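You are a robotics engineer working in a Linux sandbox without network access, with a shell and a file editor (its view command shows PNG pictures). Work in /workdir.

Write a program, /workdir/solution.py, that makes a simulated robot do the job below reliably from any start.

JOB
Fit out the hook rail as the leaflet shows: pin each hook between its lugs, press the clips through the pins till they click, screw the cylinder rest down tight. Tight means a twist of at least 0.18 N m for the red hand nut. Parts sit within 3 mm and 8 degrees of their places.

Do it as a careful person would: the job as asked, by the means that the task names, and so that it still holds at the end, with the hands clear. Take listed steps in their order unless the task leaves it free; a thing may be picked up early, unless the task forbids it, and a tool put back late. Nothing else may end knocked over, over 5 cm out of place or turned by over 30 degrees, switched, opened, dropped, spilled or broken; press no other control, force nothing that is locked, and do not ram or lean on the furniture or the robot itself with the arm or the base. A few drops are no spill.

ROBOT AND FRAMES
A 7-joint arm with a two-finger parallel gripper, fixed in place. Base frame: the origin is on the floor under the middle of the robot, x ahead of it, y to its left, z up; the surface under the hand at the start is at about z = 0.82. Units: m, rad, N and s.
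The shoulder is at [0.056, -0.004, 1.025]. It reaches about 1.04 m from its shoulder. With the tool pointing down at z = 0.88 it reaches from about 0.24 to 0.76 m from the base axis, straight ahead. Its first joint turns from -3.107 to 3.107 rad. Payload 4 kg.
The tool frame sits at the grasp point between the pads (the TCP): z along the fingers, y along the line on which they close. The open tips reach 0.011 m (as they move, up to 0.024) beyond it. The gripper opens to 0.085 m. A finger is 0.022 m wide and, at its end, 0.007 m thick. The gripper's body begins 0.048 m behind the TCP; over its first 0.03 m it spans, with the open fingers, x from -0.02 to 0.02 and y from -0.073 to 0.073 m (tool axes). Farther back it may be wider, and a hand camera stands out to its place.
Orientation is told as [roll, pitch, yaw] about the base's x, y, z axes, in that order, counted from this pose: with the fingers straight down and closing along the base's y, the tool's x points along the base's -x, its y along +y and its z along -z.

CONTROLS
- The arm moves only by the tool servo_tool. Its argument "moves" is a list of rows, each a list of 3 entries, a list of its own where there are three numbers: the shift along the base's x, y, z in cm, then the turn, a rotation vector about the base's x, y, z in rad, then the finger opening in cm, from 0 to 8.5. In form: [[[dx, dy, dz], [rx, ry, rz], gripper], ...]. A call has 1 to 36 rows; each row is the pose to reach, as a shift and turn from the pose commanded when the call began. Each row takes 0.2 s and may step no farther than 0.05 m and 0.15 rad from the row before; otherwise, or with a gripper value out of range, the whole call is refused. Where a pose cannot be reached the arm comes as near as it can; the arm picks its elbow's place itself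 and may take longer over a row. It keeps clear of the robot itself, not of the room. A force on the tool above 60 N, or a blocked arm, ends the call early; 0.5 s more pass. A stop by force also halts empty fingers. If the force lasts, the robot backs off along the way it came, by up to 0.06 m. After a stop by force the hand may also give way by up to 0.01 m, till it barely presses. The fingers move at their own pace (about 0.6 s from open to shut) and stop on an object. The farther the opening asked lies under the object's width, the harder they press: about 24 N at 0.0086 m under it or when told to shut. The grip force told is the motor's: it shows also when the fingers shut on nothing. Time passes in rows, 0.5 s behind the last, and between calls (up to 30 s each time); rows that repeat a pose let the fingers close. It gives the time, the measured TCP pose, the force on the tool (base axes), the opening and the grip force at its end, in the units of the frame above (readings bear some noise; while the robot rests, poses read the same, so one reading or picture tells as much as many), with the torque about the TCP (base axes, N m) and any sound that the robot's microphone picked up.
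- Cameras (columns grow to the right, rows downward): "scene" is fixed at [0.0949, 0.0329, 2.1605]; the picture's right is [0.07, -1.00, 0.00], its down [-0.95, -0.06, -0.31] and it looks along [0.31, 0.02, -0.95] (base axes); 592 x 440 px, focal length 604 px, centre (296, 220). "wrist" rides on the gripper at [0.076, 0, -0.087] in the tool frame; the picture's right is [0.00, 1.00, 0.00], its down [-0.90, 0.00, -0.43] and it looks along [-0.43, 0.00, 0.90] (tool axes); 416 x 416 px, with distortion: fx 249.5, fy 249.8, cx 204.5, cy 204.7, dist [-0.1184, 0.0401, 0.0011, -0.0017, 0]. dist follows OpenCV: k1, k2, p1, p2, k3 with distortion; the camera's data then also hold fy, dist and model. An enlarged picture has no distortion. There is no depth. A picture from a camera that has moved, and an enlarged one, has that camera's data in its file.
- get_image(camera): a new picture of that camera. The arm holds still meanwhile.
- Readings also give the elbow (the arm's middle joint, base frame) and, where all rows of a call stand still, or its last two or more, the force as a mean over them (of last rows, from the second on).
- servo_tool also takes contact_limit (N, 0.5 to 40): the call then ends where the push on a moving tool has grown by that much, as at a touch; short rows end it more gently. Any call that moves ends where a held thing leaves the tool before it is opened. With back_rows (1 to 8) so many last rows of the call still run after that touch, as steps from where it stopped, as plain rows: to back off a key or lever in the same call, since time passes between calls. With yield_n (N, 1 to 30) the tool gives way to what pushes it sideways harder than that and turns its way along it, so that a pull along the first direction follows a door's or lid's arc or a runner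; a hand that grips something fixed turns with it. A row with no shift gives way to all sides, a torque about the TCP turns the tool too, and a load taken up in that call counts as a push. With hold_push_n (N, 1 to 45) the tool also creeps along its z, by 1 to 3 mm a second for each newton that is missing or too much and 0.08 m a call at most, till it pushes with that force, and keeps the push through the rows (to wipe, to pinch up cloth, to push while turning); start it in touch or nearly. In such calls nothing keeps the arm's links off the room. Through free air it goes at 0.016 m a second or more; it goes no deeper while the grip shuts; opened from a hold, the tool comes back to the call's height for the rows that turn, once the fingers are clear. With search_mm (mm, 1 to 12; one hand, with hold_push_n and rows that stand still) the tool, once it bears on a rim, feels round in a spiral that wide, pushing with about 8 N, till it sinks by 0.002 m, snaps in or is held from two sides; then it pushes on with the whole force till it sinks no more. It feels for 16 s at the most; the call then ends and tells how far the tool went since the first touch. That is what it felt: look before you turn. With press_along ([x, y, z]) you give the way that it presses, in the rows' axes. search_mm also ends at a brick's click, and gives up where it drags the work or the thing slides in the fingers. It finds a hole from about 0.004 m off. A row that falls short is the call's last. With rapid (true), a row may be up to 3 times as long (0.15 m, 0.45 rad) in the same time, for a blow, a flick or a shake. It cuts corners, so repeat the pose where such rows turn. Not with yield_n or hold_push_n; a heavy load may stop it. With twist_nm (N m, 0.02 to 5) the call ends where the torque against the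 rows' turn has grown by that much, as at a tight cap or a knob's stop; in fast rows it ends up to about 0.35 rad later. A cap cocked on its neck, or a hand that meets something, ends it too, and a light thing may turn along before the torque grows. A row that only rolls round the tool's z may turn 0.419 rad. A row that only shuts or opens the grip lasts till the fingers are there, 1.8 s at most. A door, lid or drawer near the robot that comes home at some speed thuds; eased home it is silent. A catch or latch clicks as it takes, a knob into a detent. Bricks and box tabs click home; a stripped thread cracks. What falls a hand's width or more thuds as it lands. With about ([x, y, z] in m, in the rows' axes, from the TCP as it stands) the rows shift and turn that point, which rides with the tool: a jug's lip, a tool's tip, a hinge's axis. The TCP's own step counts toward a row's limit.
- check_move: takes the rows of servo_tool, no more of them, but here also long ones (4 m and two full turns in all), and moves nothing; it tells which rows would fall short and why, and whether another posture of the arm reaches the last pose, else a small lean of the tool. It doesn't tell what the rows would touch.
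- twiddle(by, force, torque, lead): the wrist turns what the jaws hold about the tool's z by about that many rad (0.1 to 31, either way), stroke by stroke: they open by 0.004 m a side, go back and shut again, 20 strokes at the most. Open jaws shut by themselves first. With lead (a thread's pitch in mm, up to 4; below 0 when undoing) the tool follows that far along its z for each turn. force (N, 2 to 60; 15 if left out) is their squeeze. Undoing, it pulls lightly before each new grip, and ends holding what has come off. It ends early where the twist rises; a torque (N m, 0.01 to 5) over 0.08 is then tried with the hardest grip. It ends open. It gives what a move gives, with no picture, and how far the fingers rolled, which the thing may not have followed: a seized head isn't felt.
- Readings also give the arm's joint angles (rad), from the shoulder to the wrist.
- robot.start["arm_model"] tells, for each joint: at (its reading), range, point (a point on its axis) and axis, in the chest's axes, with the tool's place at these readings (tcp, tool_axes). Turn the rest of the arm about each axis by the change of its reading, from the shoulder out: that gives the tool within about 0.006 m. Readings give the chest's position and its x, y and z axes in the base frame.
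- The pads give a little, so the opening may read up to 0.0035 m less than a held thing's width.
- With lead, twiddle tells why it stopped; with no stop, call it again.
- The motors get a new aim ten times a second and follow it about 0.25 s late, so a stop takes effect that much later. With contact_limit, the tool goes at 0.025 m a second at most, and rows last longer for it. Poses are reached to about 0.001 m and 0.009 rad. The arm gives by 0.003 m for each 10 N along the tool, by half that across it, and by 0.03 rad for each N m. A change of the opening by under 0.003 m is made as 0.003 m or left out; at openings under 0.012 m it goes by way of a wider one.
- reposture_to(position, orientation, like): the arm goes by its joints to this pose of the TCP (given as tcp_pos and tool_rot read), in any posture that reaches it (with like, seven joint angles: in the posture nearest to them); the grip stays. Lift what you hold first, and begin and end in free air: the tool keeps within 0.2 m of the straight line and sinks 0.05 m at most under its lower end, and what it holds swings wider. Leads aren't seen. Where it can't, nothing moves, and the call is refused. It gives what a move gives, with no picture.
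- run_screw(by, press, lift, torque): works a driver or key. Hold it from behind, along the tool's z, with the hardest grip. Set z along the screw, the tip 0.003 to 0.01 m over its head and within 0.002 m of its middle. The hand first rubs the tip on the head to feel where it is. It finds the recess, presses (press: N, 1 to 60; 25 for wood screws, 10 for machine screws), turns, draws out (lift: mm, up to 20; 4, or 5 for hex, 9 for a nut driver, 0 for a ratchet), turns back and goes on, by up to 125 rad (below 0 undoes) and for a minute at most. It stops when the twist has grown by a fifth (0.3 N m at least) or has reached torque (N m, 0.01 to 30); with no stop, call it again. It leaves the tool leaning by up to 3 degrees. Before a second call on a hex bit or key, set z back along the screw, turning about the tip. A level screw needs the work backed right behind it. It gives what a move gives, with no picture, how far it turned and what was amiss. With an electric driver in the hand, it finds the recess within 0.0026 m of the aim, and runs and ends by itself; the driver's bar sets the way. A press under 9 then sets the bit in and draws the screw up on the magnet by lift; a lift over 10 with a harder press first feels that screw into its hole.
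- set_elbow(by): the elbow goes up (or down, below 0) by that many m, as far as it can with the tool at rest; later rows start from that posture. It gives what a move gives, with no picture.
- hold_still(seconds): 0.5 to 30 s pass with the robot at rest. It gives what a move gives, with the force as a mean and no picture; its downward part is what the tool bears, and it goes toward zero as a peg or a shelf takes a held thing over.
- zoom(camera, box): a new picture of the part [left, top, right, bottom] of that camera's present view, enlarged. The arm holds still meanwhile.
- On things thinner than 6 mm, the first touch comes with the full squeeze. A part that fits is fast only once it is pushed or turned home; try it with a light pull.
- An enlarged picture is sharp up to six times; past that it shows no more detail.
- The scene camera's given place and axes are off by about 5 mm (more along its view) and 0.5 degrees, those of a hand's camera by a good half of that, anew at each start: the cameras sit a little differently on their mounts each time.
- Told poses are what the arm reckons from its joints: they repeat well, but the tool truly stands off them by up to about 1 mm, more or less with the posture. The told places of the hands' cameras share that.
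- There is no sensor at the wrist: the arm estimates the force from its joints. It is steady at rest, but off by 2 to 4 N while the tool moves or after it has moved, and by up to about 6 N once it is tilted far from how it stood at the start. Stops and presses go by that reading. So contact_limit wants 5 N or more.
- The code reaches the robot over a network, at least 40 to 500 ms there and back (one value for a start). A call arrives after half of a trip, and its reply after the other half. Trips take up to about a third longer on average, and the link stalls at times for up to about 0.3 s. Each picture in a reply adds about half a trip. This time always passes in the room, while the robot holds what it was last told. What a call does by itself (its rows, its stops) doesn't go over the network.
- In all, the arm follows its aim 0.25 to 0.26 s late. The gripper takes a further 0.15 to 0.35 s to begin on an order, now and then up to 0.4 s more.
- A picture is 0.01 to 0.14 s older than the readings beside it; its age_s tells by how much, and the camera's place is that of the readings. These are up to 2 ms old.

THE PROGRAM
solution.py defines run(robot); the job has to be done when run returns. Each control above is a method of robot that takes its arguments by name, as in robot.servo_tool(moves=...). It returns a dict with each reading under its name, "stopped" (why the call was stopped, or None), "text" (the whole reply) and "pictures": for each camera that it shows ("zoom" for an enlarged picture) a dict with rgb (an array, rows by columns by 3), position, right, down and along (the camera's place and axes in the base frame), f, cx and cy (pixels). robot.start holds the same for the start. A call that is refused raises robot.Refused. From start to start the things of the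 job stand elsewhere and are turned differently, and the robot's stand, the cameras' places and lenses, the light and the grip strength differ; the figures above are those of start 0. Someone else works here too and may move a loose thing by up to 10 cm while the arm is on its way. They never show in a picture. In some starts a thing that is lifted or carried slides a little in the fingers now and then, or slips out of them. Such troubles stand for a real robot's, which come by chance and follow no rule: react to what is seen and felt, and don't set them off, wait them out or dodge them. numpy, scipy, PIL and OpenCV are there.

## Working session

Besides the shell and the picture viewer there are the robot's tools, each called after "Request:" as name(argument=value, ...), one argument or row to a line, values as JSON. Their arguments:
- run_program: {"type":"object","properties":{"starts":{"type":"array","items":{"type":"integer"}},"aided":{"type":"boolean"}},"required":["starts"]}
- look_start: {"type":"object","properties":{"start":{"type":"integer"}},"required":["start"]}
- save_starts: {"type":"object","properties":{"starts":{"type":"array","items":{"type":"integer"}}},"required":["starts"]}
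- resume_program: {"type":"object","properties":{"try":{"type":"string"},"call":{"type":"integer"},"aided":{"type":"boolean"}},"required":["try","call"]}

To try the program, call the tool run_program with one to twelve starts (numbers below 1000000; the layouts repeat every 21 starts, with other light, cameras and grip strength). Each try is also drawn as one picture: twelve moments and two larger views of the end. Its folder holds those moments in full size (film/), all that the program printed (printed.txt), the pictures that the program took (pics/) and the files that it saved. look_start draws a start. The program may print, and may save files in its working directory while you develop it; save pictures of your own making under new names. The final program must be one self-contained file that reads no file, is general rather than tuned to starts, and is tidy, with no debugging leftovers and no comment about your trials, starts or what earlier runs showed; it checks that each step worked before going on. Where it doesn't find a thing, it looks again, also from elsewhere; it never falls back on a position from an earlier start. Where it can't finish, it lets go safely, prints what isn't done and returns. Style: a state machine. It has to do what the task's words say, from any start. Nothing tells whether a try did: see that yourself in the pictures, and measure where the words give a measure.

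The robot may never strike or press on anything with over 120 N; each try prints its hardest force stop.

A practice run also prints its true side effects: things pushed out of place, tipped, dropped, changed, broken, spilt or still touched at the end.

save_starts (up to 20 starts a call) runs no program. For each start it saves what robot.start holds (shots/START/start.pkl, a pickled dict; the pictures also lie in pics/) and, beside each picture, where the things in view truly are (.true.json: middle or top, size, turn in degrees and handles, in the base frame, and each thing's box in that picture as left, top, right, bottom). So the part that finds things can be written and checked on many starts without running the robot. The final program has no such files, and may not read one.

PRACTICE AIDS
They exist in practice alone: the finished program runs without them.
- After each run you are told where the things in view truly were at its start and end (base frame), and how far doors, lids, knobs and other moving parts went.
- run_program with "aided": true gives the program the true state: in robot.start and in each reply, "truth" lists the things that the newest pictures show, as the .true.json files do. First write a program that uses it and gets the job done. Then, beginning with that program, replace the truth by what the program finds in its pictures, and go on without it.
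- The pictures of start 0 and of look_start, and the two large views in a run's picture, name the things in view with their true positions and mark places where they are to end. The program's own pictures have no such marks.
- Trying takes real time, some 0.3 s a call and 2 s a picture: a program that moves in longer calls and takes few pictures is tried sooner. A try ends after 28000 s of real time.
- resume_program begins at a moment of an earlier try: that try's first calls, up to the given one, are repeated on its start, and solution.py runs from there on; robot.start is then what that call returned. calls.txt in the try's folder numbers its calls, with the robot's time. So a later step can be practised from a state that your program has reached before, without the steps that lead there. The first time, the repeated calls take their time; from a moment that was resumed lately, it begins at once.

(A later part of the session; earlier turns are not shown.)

```bash
cd /workdir && cat dev/b_models.py && cat dev/c_arm.py && cat dev/x1.py
```

```text
# ---------------------------------------------------------------- the kit and the hand (mm)
# Rail: origin on the table under the stud, x to the right, y to the back. Hooks: origin in the eye, x along
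# its hole, open toward -y. Pin: origin under the head, x toward the tip, the flat toward -z. Clip: origin at
# the straight leg's end, the wavy leg toward +y. Rest and nut: origin at the foot of the hole.

TABLE = 0.82
RAIL_TOP, PIN_LEVEL, STUD_TOP = 66.0, 79.0, 82.9
LUG_CENTRE, LUG_GAP, LUG_OUTER = 104.9, 6.95, 11.05
PIN_LENGTH, HEAD_LENGTH, HEAD_RADIUS, HEAD_FLAT, SHANK_RADIUS, CROSS_HOLE = 43.0, 10.0, 11.0, 5.7, 4.9, 31.5
REST_THICKNESS, NUT_HEIGHT = 3.9, 20.0


class Shape:
    """A model to find in pictures, and boxes (x0, x1, y0, y1, z0, z1, optionally a pose) to keep clear of."""

    def __init__(self, faces, boxes, plain=()):
        self.model = Model(faces, plain)
        limits = np.array([b[:6] for b in boxes], float).reshape(-1, 3, 2) * MM
        self.halves = np.abs(limits[..., 1] - limits[..., 0]) / 2
        self.boxes = np.array([(b[6] if len(b) > 6 else np.eye(4)) @ shift(*c) for b, c in zip(boxes, limits.mean(2))])


def both_sides(boxes):
    return [*boxes, *((-b[1], -b[0], *b[2:]) for b in boxes)]


def rail_shape():
    top, c, gap, outer = RAIL_TOP, LUG_CENTRE, LUG_GAP, LUG_OUTER
    plate = [(-14.45, top), (16.55, top), (16.55, 91), (-6.1, 91), (-11.45, 88.6), (-14.45, 83.1)]
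    hole = [arc(0, PIN_LEVEL, 5.55)]
    blocks = [(c - gap, c + gap, 13.55, 16.55, top, 90.99), (15.85, 19.55, -13.75, 13.75, top, 69.05),
              (135.9, 167.6, -49.7, 49.7, 0, 11.5), (135.8, 165.2, 16.2, 28.75, 11.5, 57.5),
              (135.8, 165.2, -28.75, -16.2, 11.5, 57.5)]
    half = prism(plate, 0, c - outer, c - gap, hole) + prism(plate, 0, c + gap, c + outer, hole)
    half += prism([(top, c + outer), (71.45, c + outer), (71.45, 124), (top, 131)], 1, -11, 11)
    half += [f for b in blocks for f in box(*b)]
    shelf = (-19.9, 19.9, -35.7, -16.35, 62.9, 65.65)
    tube = (arc(13.75, 63.05, 2.95, 0, 90, 4) + arc(-13.75, 63.05, 2.95, 90, 180, 4)
            + arc(-13.75, 37.05, 2.95, 180, 270, 4) + arc(13.75, 37.05, 2.95, 270, 360, 4))
    faces = (half + moved(half, mirror=True) + prism(tube, 0, -168.9, 168.9) + box(*shelf)
             + lathe([(top, 4.03), (STUD_TOP - 1.4, 4.03), (STUD_TOP, 2.9)], 2))
    blocks += [(c - outer, c - gap, -14.5, 16.6, top, 91), (c + gap, c + outer, -14.5, 16.6, top, 91),
               (c + outer, 124, -11, 11, top, 71.5), (124, 128, -11, 11, top, 70),
               (136, 167, -17, 17, 0, 35), (147, 156, -44, 44, 11, 15)]
    return Shape(faces, both_sides(blocks) + [shelf, (-170, 170, -16.7, 16.7, 34, top), (-4, 4, -4, 4, top, STUD_TOP)])


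def hook_shape(stem, strap, boxes):
    eye = [(stem + 4, 13), (9, 13), (13, 9), (13, -13), (-13, -13), (-13, 9), (-9, 13), (stem, 13)]
    return Shape(prism(eye + strap, 0, -6, 6, [arc(0, 0, 5.5)]), [(-6, 6, *b) for b in [(-13, 13, -13, 13), *boxes]])


def pin_shape():
    cut = np.degrees(np.arcsin(HEAD_FLAT / HEAD_RADIUS))
    faces = prism(arc(0, 0, HEAD_RADIUS, -cut, 180 + cut, 22), 0, -HEAD_LENGTH, 0)
    faces += lathe([(0, SHANK_RADIUS), (37.5, SHANK_RADIUS), (PIN_LENGTH, 2.8)], 0)
    ring = np.array(arc(CROSS_HOLE, 0, 2.0, n=12))
    mouth = np.c_[ring, np.sqrt(SHANK_RADIUS ** 2 - ring[:, 1] ** 2) + 0.05]
    faces += skin([mouth - (0, 0, 0.02), mouth]) + skin([mouth * (1, 1, -1), (mouth - (0, 0, 0.02)) * (1, 1, -1)])
    return Shape(faces, [(-HEAD_LENGTH, 0, -10.5, 10.5, -HEAD_FLAT, 10), (0, PIN_LENGTH, -4.5, 4.5, -4.5, 4.5)])


CLIP_PATH = [(0, 0.4), (0, 38), *arc(9.35, 38, 9.35, 165, -45, 11), (10.6, 26.3), (3.3, 19.8), (6.0, 14.6), (6.4, 10.9),
             (4.8, 6.8), (7.8, 0.4)]


def rest_shape():
    plate = [(-15, -32.4), (15, -32.4), (15, 11), (11, 15), (-11, 15), (-15, 11)]
    band = arc(0, -182.4, 150, 66.3, 113.7, 17) + arc(0, -182.4, 147, 113.7, 66.3, 17)
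    pieces = [(-12.6, 12.6, 146.6, 150, 0, 16, mm(y=-182.4) @ turn(Z * a * DEG)) for a in (-19, -9.5, 0, 9.5, 19)]
    return Shape(prism(plate, 2, 0, REST_THICKNESS, [arc(0, 0, 4.2)]) + prism(band, 2, 0, 15.9),
                 [(-15, 15, -32.4, 15, 0, REST_THICKNESS), *pieces])


def nut_shape():
    t = np.arange(48) * np.pi / 24
    lobes = 14.15 + np.cos(6 * t)
    rings = [np.c_[(lobes - d) * np.cos(t), (lobes - d) * np.sin(t), np.full(48, z)]
             for d, z in [(1.7, 8.2), (0.5, 8.7), (0, 9.9), (0, 18.3), (0.5, 19.5), (1.7, NUT_HEIGHT)]]
    faces = skin(rings) + lathe([(0, 8.3), (8.2, 8.3)], 2)
    faces += prism(arc(0, 0, 5.4), 2, NUT_HEIGHT, NUT_HEIGHT + 0.05, [arc(0, 0, 4.25)])
    return Shape(faces, [(-8, 8, -8, 8, 0, 8), *((-8, 8, -13.3, 13.3, 8, NUT_HEIGHT, turn(Z * a * DEG)) for a in (0, 60, 120))])


POCKETS = {"cylinder hook": 33.0, "hose hook": -33.0}
CRADLES, SLOTS = (-55.0, 0.0), (-28.0, 28.0)


def hook_block_shape():
    base = (-64.85, 64.85, -31.9, 31.9, 0, 7)
    faces, boxes = box(*base), [base]
    for x in POCKETS.values():
        faces += moved(prism(rectangle(-14.8, 14.8, -20, 20), 2, 7, 17.1, [rectangle(-7.3, 7.3, -14.3, 14.3)]), x)
        boxes += [(x - 14.8, x + 14.8, -20, 20, 7, 17.1)]
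    return Shape(faces, boxes)


def pin_block_shape():
    base = (-84.8, 84.8, -54.8, 54.8, 0, 7.3)
    faces, boxes = box(*base), [base]
    fork = [(7.3, -11.85), (23.8, -11.85), (23.8, -5.55), (16.5, -5.55), (16.5, 5.55), (23.8, 5.55), (23.8, 11.85), (7.3, 11.85)]
    for x in CRADLES:
        boxes += [(x - 11.6, x + 11.6, -30.2, -21.3, 7.3, 15.9)]
        faces += box(*boxes[-1])
        for y in (-12.6, 13.2):
            faces += moved(prism(fork, 1, y - 2.9, y + 2.9), x)
            boxes += [(x - 11.9, x + 11.9, y - 2.9, y + 2.9, 7.3, 23.8)]
    for y in SLOTS:
        faces += moved(prism(rectangle(-9.9, 9.9, -11.6, 11.6), 2, 7.3, 24.5, [rectangle(-1.95, 1.95, -5.6, 5.6)]), 55, y - 5.5)
        boxes += [(45, 65, y - 17.1, y + 6.1, 7.3, 24.5)]
    return Shape(faces, boxes)


RAIL = rail_shape()
LEAFLET_LEAN = 54 * DEG
LEAFLET = Shape([(apply(turn(X * LEAFLET_LEAN), loop), apply(turn(X * LEAFLET_LEAN), normal))
                 for loop, normal in box(-210, 210, 0, 325, -3, 0)], [(-210, 210, 0, 325, -40, 0, turn(X * LEAFLET_LEAN))])
CYLINDER_HOOK = hook_shape(1, arc(-12.95, 59.9, 13.95, 0, 180, 9) + [(-26.9, 44), (-30.9, 44)]
                           + arc(-12.95, 59.9, 17.95, 180, 0, 9), [(1, 5, 13, 60), (-31, -27, 44, 60), (-31, 5, 60, 78)])
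HOSE_HOOK = hook_shape(2, arc(-4, 29.85, 6, 0, 90, 4) + arc(-18, 45.9, 10.05, 270, 180, 4) + [(-28.05, 61.85), (-24, 61.85)]
                       + arc(-18, 45.9, 6, 180, 270, 4) + arc(-4, 29.85, 10, 90, 0, 4),
                       [(2, 6, 13, 36), (-26, 4, 35, 41), (-28, -24, 40, 62)])
PIN = pin_shape()
CLIP = Shape(wire(CLIP_PATH, 1.17), [(-1.2, 1.2, -1.2, 9, -0.5, 26), (-1.2, 1.2, -1.2, 19.9, 26, 48.5)])
REST, NUT = rest_shape(), nut_shape()
HOOK_BLOCK, PIN_BLOCK = hook_block_shape(), pin_block_shape()

CAMERA = mm(76.2, 0, -86.0) @ turn(Z * 90 * DEG) @ turn(X * -25.5 * DEG)


def reach_of_tips(opening):
    """How far the finger tips stand beyond the TCP at an opening (both in mm)."""
    return np.sqrt(57.15 ** 2 - (opening / 2 - 4.9) ** 2) - 35.7


OPEN_PADS = Model([f for a, b, tip in [(42.63, 44.1, 8.1), (44.1, 49.25, 8.11)] for y in ((a, b), (-b, -a))
                   for f in box(-10.9, 10.9, *y, -25.6, tip)])


@lru_cache(maxsize=None)
def hand_shape(opening, pads=True):
    """The hand in the tool frame at an opening in mm."""
    w, tip = opening / 2, reach_of_tips(opening)
    finger = [(-8, 8, w + 6.6, w + 13.7, tip - 37, tip - 3), (-19.5, 19.5, min(w, 6 + w / 2), w + 15, -80, tip - 36),
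              (-14, 14, w + 6, w + 35, tip - 60, tip - 35), (-14, 14, 20, 73, -95, tip - 58)]
    finger += [(-11, 11, w, w + 6.6, tip - 34, tip)] if pads else []
    boxes = finger + [(*b[:2], -b[3], -b[2], *b[4:]) for b in finger] + [(-20, 20, -40, 40, -78, -50)]
    behind = [(-38, 38, -42, 42, -135, -76), (38, 104, -16, 16, -125, -74), (-59, -38, -20, 20, -135, -78),
              (-42, 88, -48, 48, -200, -126), (-50, 50, -50, 50, -330, -200)]
    return Shape([f for b in boxes for f in box(*b)], boxes + behind)


# ---------------------------------------------------------------- the arm

DOWN = np.diag([-1.0, 1.0, -1.0, 1.0])


class Trouble(Exception):
    """A step did not work; the state machine looks again and retries."""


class Kinematics:
    def __init__(self, start, tool):
        model, chest = start["arm_model"], np.array(start["chest position"])
        self.at, self.limits = np.array(model["at"]), np.array(model["range"])
        self.axes, self.points = unit(np.array(model["axis"])), np.array(model["point"]) + chest
        self.tool, self.shoulder = tool, self.points[0]

    def forward(self, q):
        T, axes, points = np.eye(4), [], []
        turns = Rotation.from_rotvec(self.axes * (q - self.at)[:, None]).as_matrix()
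        for axis, point, R in zip(self.axes, self.points, turns):
            axes.append(T[:3, :3] @ axis)
            points.append(T[:3, :3] @ point + T[:3, 3])
            T[:3, 3] += T[:3, :3] @ (point - R @ point)
            T[:3, :3] = T[:3, :3] @ R
        T = T @ self.tool
        return T, np.vstack([np.cross(axes, T[:3, 3] - np.array(points)).T, np.transpose(axes)])

    def bearing(self, point):
        return np.arctan2(point[1] - self.shoulder[1], point[0] - self.shoulder[0])

    def solve(self, goal, q=None, margin=0.08):
        """Joint angles for a tool pose, near q or else with the elbow up; None if there are none."""
        if q is None:
            q = np.array([self.bearing(goal[:3, 3]), 0.6, 0, 1.3, 0, 1.2, 0])
            q[6] = -rotvec(inv(self.forward(q)[0]) @ goal)[2]
        low, high = self.limits[:, 0] + margin, self.limits[:, 1] - margin
        for _ in range(40):
            q = np.clip(q, low, high)
            T, J = self.forward(q)
            error = np.r_[goal[:3, 3] - T[:3, 3], rotvec(goal @ inv(T))]
            if np.abs(error).max() < 1e-3:
                return q
            free = np.ones(7)
            for _ in range(3):
                A = J * free
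                step = A.T @ np.linalg.solve(A @ A.T + 1e-4 * np.eye(6), error)
                stuck = ((q >= high) & (step > 0)) | ((q <= low) & (step < 0))
                if not stuck.any():
                    break
                free[stuck] = 0
            q = q + step * min(1, 0.35 / (np.abs(step).max() + 1e-9))
        return None


def between(A, B, step=0.045, turn_step=0.14, extra_turn=0.0):
    """Poses from A (left out) to B; the turn about the vertical is the short one, plus extra_turn."""
    q = Rotation.from_matrix(B[:3, :3] @ A[:3, :3].T).as_quat(canonical=True)
    spin = 2 * np.arctan2(q[2], q[3]) + extra_turn
    lean = rotvec(turn(-Z * spin) @ B @ inv(A))
    way = B[:3, 3] - A[:3, 3]
    n = int(np.ceil(max(np.linalg.norm(way) / step, np.hypot(spin, np.linalg.norm(lean)) / turn_step, 1e-6)))
    poses = []
    for t in np.arange(1, n + 1) / n:
        poses.append(turn(Z * spin * t) @ turn(lean * t) @ A)
        poses[-1][:3, 3] = A[:3, 3] + way * t
    return poses


def looking_at(point, side, lean, distance, aside=0.0):
    """The tool pose from which the camera sees a point from a distance.

    side is the compass direction from the tool to its camera, lean the angle of the sight line from straight
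    down toward the fingers' side, aside the angle by which the point lies off the picture's middle, away from them.
    """
    T = turn(Z * (side + np.pi)) @ turn(Y * (25.5 * DEG - lean - aside)) @ DOWN
    sight = apply(turn(Z * (side + np.pi)) @ turn(-Y * lean), -Z)
    return shift(*(point - distance * sight - apply(T, CAMERA[:3, 3]))) @ T


class Arm:
    """Moves and pictures. Tool poses are kept in the frame of the wrist camera's readings."""

    def __init__(self, robot):
        self.robot, self.reading = robot, robot.start
        self.bias, self.mount = np.zeros(3), np.eye(4)
        self.order = 85.0
        self.sounds = []
        self.kinematics = Kinematics(robot.start, self.pose)

    @property
    def pose(self):
        T = shift(*(self.reading["tcp_pos"] + self.bias))
        T[:3, :3] = Rotation.from_euler("xyz", self.reading["tool_rot"]).as_matrix()
        return T @ DOWN

    @property
    def opening(self):
        return self.reading["opening"] / MM

    @property
    def force(self):
        return np.array(self.reading.get("mean force", self.reading["force"]))

    @property
    def joints(self):
        return np.array(self.reading["joint angles"])

    def call(self, name, **arguments):
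        self.reading = getattr(self.robot, name)(**arguments)
        return self.reading["stopped"]

    def rows(self, poses):
        now = self.pose
        return [[((T[:3, 3] - now[:3, 3]) * 100).tolist(), rotvec(T @ inv(now)).tolist(), self.order / 10] for T in poses]

    def follow(self, poses, **options):
        """Runs along the poses; returns why the arm stopped early, if it did."""
        poses = list(poses)
        while poses:
            turned = np.cumsum([np.linalg.norm(rotvec(a @ inv(b))) for a, b in zip(poses, [self.pose] + poses)])
            n = min(34, max(1, int((turned < 2.8).sum())))
            batch, poses = poses[:n], poses[n:]
            stopped = self.call("servo_tool", moves=self.rows(between(self.pose, batch[0])[:-1][:2] + batch), **options)
            if stopped:
                return stopped
        return None

    def move(self, goal, step=0.045, exact=False, **options):
        """A straight move that has to arrive."""
        stopped = self.follow(between(self.pose, goal, step), **options)
        for _ in range(3 if exact else 0):
            error = offset(self.pose, goal)
            if stopped or (np.abs(error) < spread(0.12, 0.12, 0.12, 0.15, 0.15, 0.15)).all():
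                break
            stopped = self.follow([goal])
        error = offset(self.pose, goal)
        if stopped or np.linalg.norm(error[:3]) > 6 * MM or np.linalg.norm(error[3:]) > 3 * DEG:
            raise Trouble(f"the arm did not get there ({stopped or 'out of reach'})")

    def grip(self, opening):
        self.order = float(np.clip(opening, 0, 85))
        self.call("servo_tool", moves=[[[0, 0, 0], [0, 0, 0], self.order / 10]] * 4)

    def view(self, point, half):
        """An enlarged wrist picture of a point with `half` metres around it."""
        camera = self.pose @ CAMERA @ self.mount
        q = apply(inv(camera), point)
        lens = self.robot.start["pictures"]["wrist"]
        size = np.array(lens["rgb"].shape[1::-1])
        slope = q[:2] / max(q[2], 0.02)
        k1, k2 = lens.get("dist", (0, 0))[:2]
        r2 = min(slope @ slope, 1.0)
        centre = slope * (1 + k1 * r2 + k2 * r2 ** 2) * lens["f"] + (lens["cx"], lens["cy"])
        reach = np.clip(half / max(q[2], 0.02) * lens["f"], size.min() / 12, size.min() / 2 - 0.1)
        centre = np.clip(centre, reach + 0.05, size - reach - 0.05)
        reply = self.robot.zoom(camera="wrist", box=np.r_[centre - reach, centre + reach].tolist())
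        view = View(reply["pictures"]["zoom"], self.mount)
        view.tool = view.told @ inv(CAMERA)
        view.opening = self.opening
        view.occluders = [(hand_shape(round(self.opening)).model, view.tool)]
        self.bias = view.tool[:3, 3] - self.reading["tcp_pos"]
        return view

    def reposture(self, goal, q):
        angles = Rotation.from_matrix((goal @ DOWN)[:3, :3]).as_euler("xyz")
        try:
            self.call("reposture_to", position=(goal[:3, 3] - self.bias).tolist(), orientation=angles.tolist(), like=q.tolist())
        except self.robot.Refused:
            return False
        return True

    def calibrate(self):
        """Finds how the camera sits on its mount, from the pads of the open fingers."""
        self.grip(85)
        views = [self.view(apply(self.pose, np.array([2, side * 45.5, -6]) * MM), 24 * MM) for side in (-1, 1)]
        for view in views:
            view.occluders = []
        fit = Fit(views, OPEN_PADS, views[0].tool, covariance(spread(3, 3, 3, 0.4, 0.4, 0.4), CAMERA), starts=300)
        print('calib',self.opening,fit.quality,offset(np.eye(4),inv(CAMERA) @ inv(fit.pose) @ views[0].pose)/spread(1,1,1,1,1,1))
        if fit.quality < 0.4:
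            return False
        self.mount = inv(CAMERA) @ inv(fit.pose) @ views[0].pose
        return True

def run(robot):
    import pickle
    np.set_printoptions(precision=2,suppress=True,linewidth=170)
    a=Arm(robot); K=a.kinematics; sc=View(robot.start['pictures']['scene']); aim=sc.on_level(sc.size/2,TABLE); b0=K.bearing(aim); out=[]
    for k,db in enumerate((0,-30,30)):
        b=b0+db*DEG; P=np.array([K.shoulder[0]+0.54*np.cos(b),0.54*np.sin(b),TABLE]); T=looking_at(P,b,0,0.5)
        if k==0:
            a.move(shift(z=1.2-a.pose[2,3])@a.pose); assert a.reposture(T,K.solve(T)); assert a.calibrate(); a.grip(85)
        else: a.move(T)
        out.append(a.view(P,1))
        for r in (0.45,0.72):
            out.append(a.view(np.array([K.shoulder[0]+r*np.cos(b),r*np.sin(b),TABLE]),0.2))
    pickle.dump(dict(views=[{k:x for k,x in v.__dict__.items() if k not in('tone','occluders')} for v in out],mount=a.mount,truth=robot.start['truth']),open('data.pkl','wb'))
```

View /workdir/start0/pics/000_scene.png

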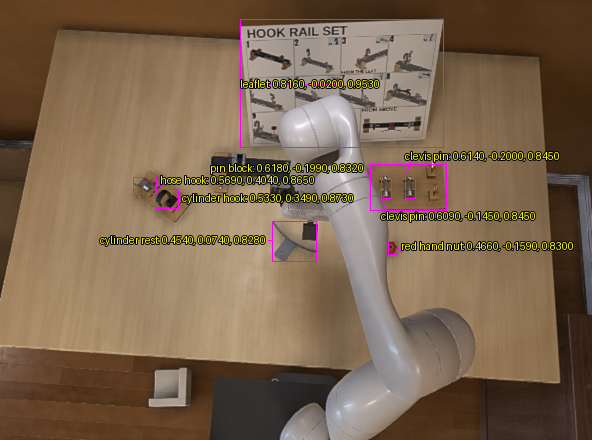

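```bash
cd /workdir && cat > tmp/sv.py <<'E'
import pickle,sys,numpy as np,cv2
rows=[]
for s in sys.argv[1:]:
    d=pickle.load(open(f'runs/{"008" if s=="0" else "009"}_start{s}/data.pkl','rb'))
    rows.append(np.hstack([d['views'][i]['rgb'] for i in (6,0,3,1)]))
cv2.imwrite('tmp/a.png',np.vstack(rows)[...,::-1])
print(d['truth'])
E
python3 tmp/sv.py 0 2 5
```

```text
[{'name': 'cylinder hook', 'centre': [0.105, 0.562, 0.873], 'size': [0.012, 0.044, 0.091], 'yaw': -55.0, 'tilt': 0, 'foot_top_z': [0.828, 0.919]}, {'name': 'clevis pin', 'centre': [0.543, 0.274, 0.845], 'size': [0.053, 0.022, 0.017], 'yaw': 64.0, 'tilt': 2, 'foot_top_z': [0.836, 0.854]}, {'name': 'hose hook', 'centre': [0.069, 0.617, 0.865], 'size': [0.012, 0.041, 0.075], 'yaw': -55.0, 'tilt': 0, 'foot_top_z': [0.828, 0.903]}, {'name': 'clevis pin', 'centre': [0.592, 0.25, 0.845], 'size': [0.053, 0.022, 0.017], 'yaw': 64.0, 'tilt': 2, 'foot_top_z': [0.836, 0.854]}, {'name': 'cylinder rest', 'centre': [0.344, 0.429, 0.828], 'size': [0.121, 0.063, 0.016], 'yaw': 65.0, 'tilt': 0, 'foot_top_z': [0.82, 0.836]}, {'name': 'hitch clip', 'centre': [0.636, 0.214, 0.852], 'size': [0.002, 0.021, 0.048], 'yaw': -26.0, 'tilt': 2, 'foot_top_z': [0.827, 0.876]}, {'name': 'hitch clip', 'centre': [0.66, 0.265, 0.852], 'size': [0.002, 0.021, 0.048], 'yaw': -26.0, 'tilt': 2, 'foot_top_z': [0.827, 0.876]}, {'name': 'red hand nut', 'centre': [0.541, 0.386, 0.83], 'size': [0.03, 0.026, 0.02], 'yaw': 142.0, 'tilt': 0, 'foot_top_z': [0.82, 0.84]}, {'name': 'hook block', 'centre': [0.094, 0.594, 0.829], 'size': [0.13, 0.064, 0.018], 'yaw': -55.0, 'tilt': 0, 'foot_top_z': [0.82, 0.838]}]
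```

View /workdir/tmp/a.png

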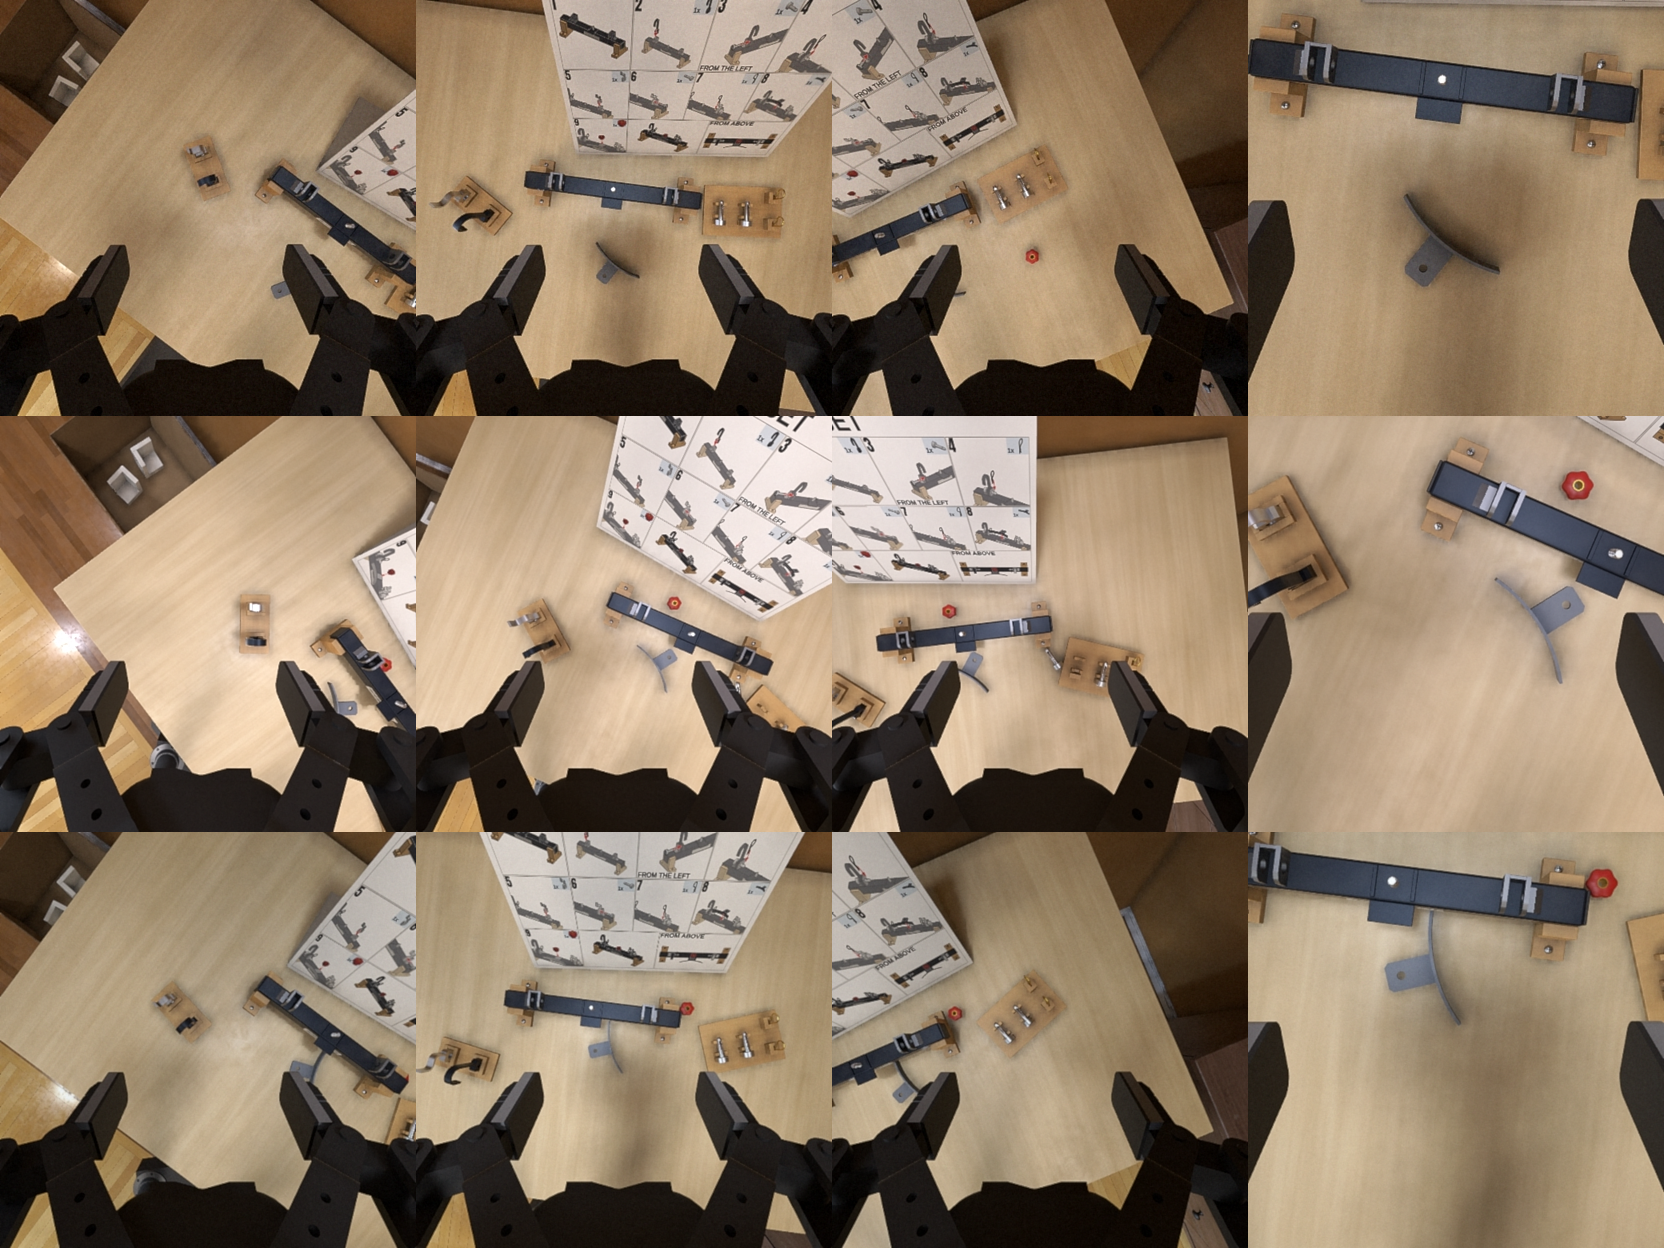

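```bash
cd /workdir && cat > tmp/sv2.py <<'E'
import pickle,sys,numpy as np,cv2
ims=[]
for s in (0,1,2,3,4,5,6,8,11,14,15,17,18):
    d=pickle.load(open(f'runs/{"008" if s==0 else "009"}_start{s}/data.pkl','rb'))
    im=d['views'][int(sys.argv[1])]['rgb'].copy(); cv2.putText(im,str(s),(5,400),0,1,(0,255,0),2); ims.append(im)
ims=ims[1:]
cv2.imwrite('tmp/a.png',np.vstack([np.hstack(ims[i:i+4]) for i in range(0,12,4)])[...,::-1])
E
python3 tmp/sv2.py 2
```

```text
(no output)
```

View /workdir/tmp/a.png

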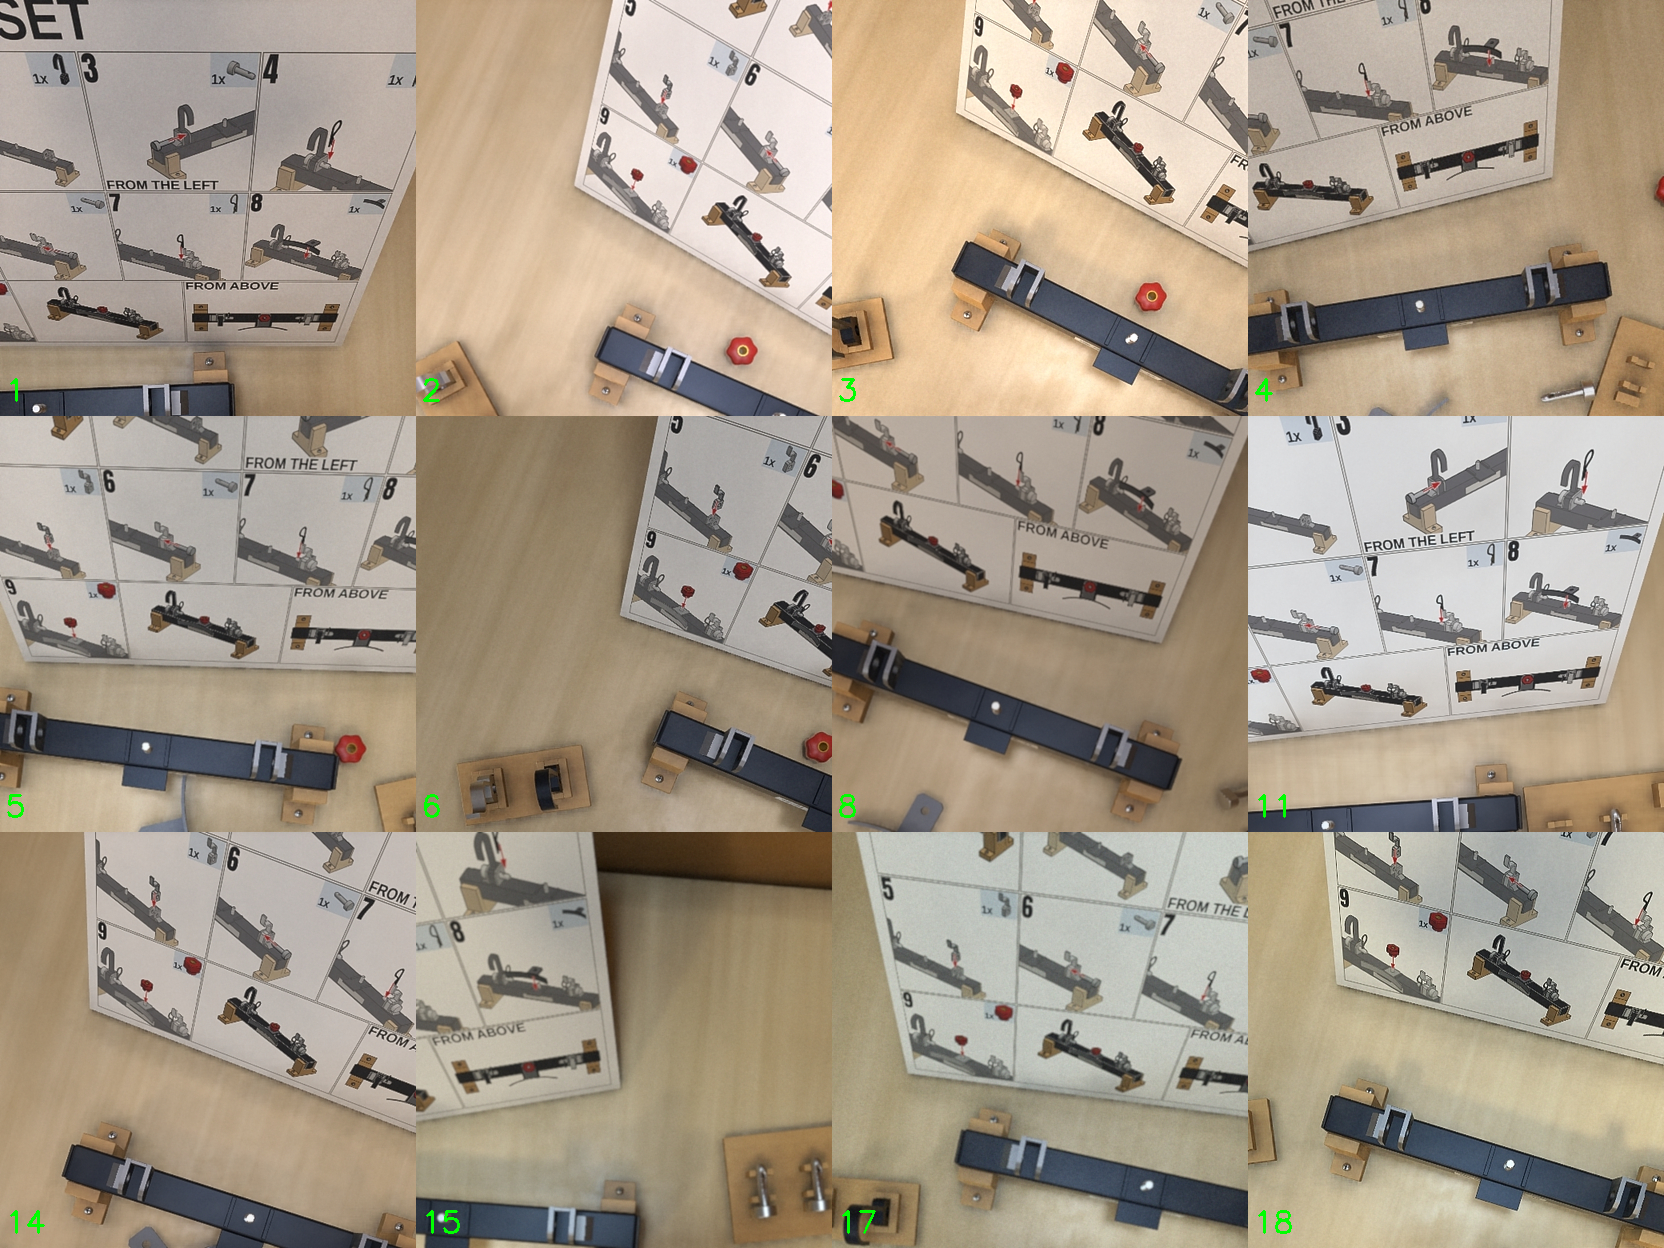

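```bash
cd /workdir && cat tmp/show.py && cat dev/e3.py && cat dev/lib0.py | head -70 && cat dev/ba3.py && python3 tmp/show.py tmp/d1.pkl 3 1.3 15 16 17 18 19 20 21 22 23
```

```text
import sys,pickle,cv2,numpy as np
D=pickle.load(open(sys.argv[1],'rb'))
if len(sys.argv)==2:
    print(' | '.join(f"{i} {d['name']} {d['az']},{d['el']} f{d['pic']['f']:.0f}" for i,d in enumerate(D))); sys.exit()
nc=int(sys.argv[2]); sc=float(sys.argv[3]); ims=[]
for i in map(int,sys.argv[4:]):
    im=np.ascontiguousarray(D[i]['pic']['rgb'][::-1,::-1,::-1]); im=(255*(im/255.)**0.75).astype(np.uint8)
    im=cv2.resize(im,None,fx=sc,fy=sc,interpolation=cv2.INTER_CUBIC)
    cv2.putText(im,f"{i} {D[i]['name']} {D[i]['az']},{D[i]['el']}",(3,14),0,0.5,(0,255,0),1); ims.append(im)
while len(ims)%nc: ims.append(ims[0]*0)
cv2.imwrite('tmp/a.png',np.vstack([np.hstack(ims[i:i+nc]) for i in range(0,len(ims),nc)]))
def run(robot):
    a=Arm(robot); K=Kin(robot.start); D=np.radians; data=[]
    def rec(name,z): data.append(dict(name=name,az=0,el=round(a.last['opening']*1000,1),pic=z['pictures']['zoom'],tcp=a.last['tcp_pos'],rot=a.last['tool_rot'],w=a.last['opening'],q=a.last['joint angles']))
    def wz(name,off,h):
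        rec(name,a.zoom_at(np.array(a.last['tcp_pos'])+toolR(a.last['tool_rot'])@np.array(off),h))
    def sz(name,P,h):
        p=robot.start['pictures']['scene']; d=np.array(P)-p['position']; z=d@p['along']; u=d@p['right']/z*p['f']+p['cx']; v=d@p['down']/z*p['f']+p['cy']; h=h/z*p["f"]; v=np.clip(v,h+.01,439.9-h)
        rec(name,robot.zoom(camera='scene',box=[float(u-h*1.345),float(v-h),float(u+h*1.345),float(v+h)]))
    def hop(p,R):
        up=np.array(p,float); up[2]=max(1.0,up[2]); cur=a.p.copy(); cur[2]=max(cur[2],1.0); a.go(cur,a.R)
        a.repost(up,R,like=K.best(up,R).tolist()); a.go(p,R)
    def grip(g): 
        a.go(a.p,a.R,g); a.last=robot.hold_still(seconds=0.5); print('grip',g,a.last['opening'],a.last['finger_force'],a.last['force'])
    hop([0.42,0.25,1.0],Rz(D(200))@R0)
    for g in (8.5,6.5,4.5,3,2,1.2,0.5,0):
        grip(g); wz('fing',[0,0,0],g/200+0.022)
    for roll in (90,180):
        R=Rx(D(roll))@Ry(D(-90))@R0; P=np.array([0.62,0.03,1.3]); hop(P,R)
        for g in (8.5,2.2,0.2):
            grip(g); sz('grip',P-[0.07,0,0],0.11)
    sz('grip',P-[0.18,0,0],0.22)
    # clip
    grip(2); F=Rz(D(-85.27)); c=np.array([.59553,-.25706,.8275])+F@np.array([0,0.0094,0.0])
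    R=Rz(D(5))@R0; hop(c+[0,0,0.037+0.021],R); wz('clip',[0,0,0.03],0.03); grip(0); wz('clip',[0,0,0.03],0.03)
    a.go(a.p+[0,0,0.04],R); wz('clip',[0,0,0.035],0.03); a.go(a.p-[0,0,0.04],R); grip(3.5); a.go(a.p+[0,0,0.05],R)
    R=Rz(D(95))@R0; hop(c+[0,0,0.034+0.021],R); wz('clip',[0,0,0.03],0.03); grip(1.6); wz('clip',[0,0,0.03],0.03)
    a.go(a.p+[0,0,0.04],R); wz('clip',[0,0,0.035],0.025); a.go(a.p-[0,0,0.04],R); grip(3.5); a.go(a.p+[0,0,0.05],R)
    # pin
    F=Rz(D(4.57)); c=np.array([.5934,-.1474,.8415]); R=F@R0
    hop(c+F@np.array([-0.012,0,0.020]),R); wz('pin',[-0.02,0,0.02],0.03); grip(1.2); wz('pin',[-0.02,0,0.02],0.03)
    a.go(a.p+[0,0,0.04],R); wz('pin',[-0.02,0,0.02],0.03); a.go(a.p-[0,0,0.04],R); grip(3.5); a.go(a.p+[0,0,0.05],R)
    # hook
    F=Rz(D(-122.39)); c=np.array([.54125,.34343,.8406]); R=F@Rz(D(90))@R0; grip(2.6)
    hop(c+F@np.array([0,-0.008,0.05+0.021]),R); grip(0); wz('hook',[0,0,0.04],0.055)
    a.go(a.p+[0,0,0.04],R); wz('hook',[0,0,0.04],0.055); a.go(a.p-[0,0,0.04],R); grip(2.6); a.go(a.p+[0,0,0.06],R)
    pickle.dump(data,open('data.pkl','wb'))
import numpy as np, cv2, pickle
from scipy.spatial.transform import Rotation as Rot
R0=np.diag([-1.,1.,-1.])
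CAM_P=np.array([0.076,0,-0.087]); 
CAM_R=np.array([[0,1,0],[-0.9026,0,-0.4304],[-0.4304,0,0.9026]]).T
def Rz(a): return Rot.from_rotvec([0,0,a]).as_matrix()
def Ry(a): return Rot.from_rotvec([0,a,0]).as_matrix()
def Rx(a): return Rot.from_rotvec([a,0,0]).as_matrix()
def toolR(rpy): return Rot.from_euler('xyz',rpy).as_matrix()@R0
def rpy(R): return Rot.from_matrix(R@R0).as_euler('xyz')
class Arm:
    def __init__(s,robot):
        s.r=robot; s.last=robot.start; s.p=np.array(robot.start['tcp_pos']); s.R=toolR(robot.start['tool_rot']); s.g=8.5
    def rows(s,p,R,g=None,step=0.045,rstep=0.14):
        d=np.asarray(p)-s.p; w=Rot.from_matrix(R@s.R.T).as_rotvec()
        n=int(max(1,np.ceil(np.linalg.norm(d)/step),np.ceil(np.linalg.norm(w)/rstep)))
        g=s.g if g is None else g
        return [[(d*100*k/n).tolist(),(w*k/n).tolist(),g] for k in range(1,n+1)]
    def go(s,p,R,g=None,**kw):
        rows=s.rows(p,R,g,kw.pop('step',0.045),kw.pop('rstep',0.14))
        r=s.r.servo_tool(moves=rows,**kw); s.last=r
        if g is not None: s.g=g
        pm=np.array(r['tcp_pos']); Rm=toolR(r['tool_rot'])
        e=np.linalg.norm(pm-p); ea=Rot.from_matrix(R@Rm.T).magnitude()
        if r['stopped'] or e>0.004 or ea>0.03: print('go:',r['text']); s.p=pm; s.R=Rm
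        else: s.p=np.array(p,float); s.R=R
        return r
    def repost(s,p,R,**kw):
        r=s.r.reposture_to(position=list(map(float,p)),orientation=rpy(R).tolist(),**kw); s.last=r
        s.p=np.array(p,float); s.R=R
        return r
    def zoom_at(s,P,half):
        Rm=toolR(s.last['tool_rot']); c=np.array(s.last['tcp_pos'])+Rm@CAM_P
        q=(Rm@CAM_R).T@(np.asarray(P)-c); u=q[:2]/q[2]*249.5+204.6; h=min(207,max(half/q[2]*249.5,34.7)); u=np.clip(u,h+.01,415.99-h)
        return s.r.zoom(camera='wrist',box=[float(u[0]-h),float(u[1]-h),float(u[0]+h),float(u[1]+h)])
def view_pose(P,az,el,d,up=0.0):
    """camera looks at P, heading az, looking down by el; target sits `up` rad over the optical axis"""
    R=Rz(az)@Ry(el+up-np.radians(64.5))@R0
    ray=np.array([np.cos(el)*np.cos(az),np.cos(el)*np.sin(az),-np.sin(el)])
    return np.asarray(P)-d*ray-R@CAM_P,R
class Kin:
    def __init__(s,start):
        m=start['arm_model']; s.q0=np.array(m['at']); s.lim=np.array(m['range']); s.ax=np.array(m['axis']); s.ax/=np.linalg.norm(s.ax,axis=1)[:,None]
        c=np.array(start['chest position']); s.pt=np.array(m['point'])+c; s.tcp=np.array(m['tcp'])+c; s.Rt=toolR(start['tool_rot'])
    def fk(s,q):
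        R=np.eye(3); t=np.zeros(3); A=[];P=[]
        for i in range(7):
            A.append(R@s.ax[i]); P.append(R@s.pt[i]+t)
            Ri=Rot.from_rotvec(s.ax[i]*(q[i]-s.q0[i])).as_matrix()
            t=t+R@(s.pt[i]-Ri@s.pt[i]); R=R@Ri
        p=R@s.tcp+t; A=np.array(A); P=np.array(P)
        return p,R@s.Rt,np.vstack([np.cross(A,p-P).T,A.T]),P
    def ik(s,p,R,q,margin=0.1):
        q=np.array(q,float); lo=s.lim[:,0]+margin; hi=s.lim[:,1]-margin
        for it in range(80):
            q=np.clip(q,lo,hi)
            pc,Rc,J,_=s.fk(q); e=np.r_[p-pc,Rot.from_matrix(R@Rc.T).as_rotvec()]
            if np.abs(e).max()<1e-3: return q
            w=np.ones(7)
            for _ in range(3):
                Jw=J*w; dq=w*(Jw.T@np.linalg.solve(Jw@Jw.T+1e-4*np.eye(6),e))
                bad=((q>=hi)&(dq>0))|((q<=lo)&(dq<0))
                if not bad.any(): break
                w[bad]=0
            q=q+dq*min(1,0.3/(np.abs(dq).max()+1e-9))
        return None
    def best(s,p,R):
        out=[]
        b=np.arctan2(p[1],p[0]-0.06)
        for q7 in (-2.8,-1,1,2.8):
exec(open('dev/ba.py').read().split("\nif __name__")[0])
mount,G,OBJ0,PAR0,poses=pickle.load(open('tmp/ba.pkl','rb'))
D=pickle.load(open('tmp/d0.pkl','rb'))
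R0=np.diag([-1.,1,-1])
def tool(d):
    T=shift(*d['tcp']); T[:3,:3]=Rotation.from_euler('xyz',d['rot']).as_matrix()@R0; return T
sel=[i for i,d in enumerate(D) if d['name'] in('lugL','lugR','stud','hook')]
keys=[(D[i]['name'],D[i]['az'],D[i]['el']) for i in sel]; uk=list(dict.fromkeys(keys)); groups=[uk.index(k) for k in keys]
rel=dict(lugL=['rail'],lugR=['rail'],stud=['rail'],hook=['cyl','hose','hblock'])
OBJ=[[k,T.copy()] for k,T in OBJ0[:4]]; PAR={k:P(v) for k,v in PAR0.items()}
views=[View(D[i]['pic']) for i in sel]
m,G=bundle(views,groups,OBJ,PAR,[spread(3,3,3,.3,.3,2)]*4,lambda vi,oi:OBJ[oi][0] in rel[D[sel[vi]]['name']],[.8,.6,.5,.4,.3,.3,.2,.2,.15,.15],mount=mount,fixed=['rail','cyl','hose','hblock'],gs=(1.5,.1))
for k in uk:
    j=keys.index(k); d=D[sel[j]]; v=views[j]
    e=(v.pose[:3,3]-(v.told@m)[:3,3])*1000; C=inv(tool(d))@v.told
    print(k,'cam resid',e,'told cam - tcp-derived',(v.told[:3,3]-apply(tool(d),np.array([76.2,0,-86])*MM))*1000)
```

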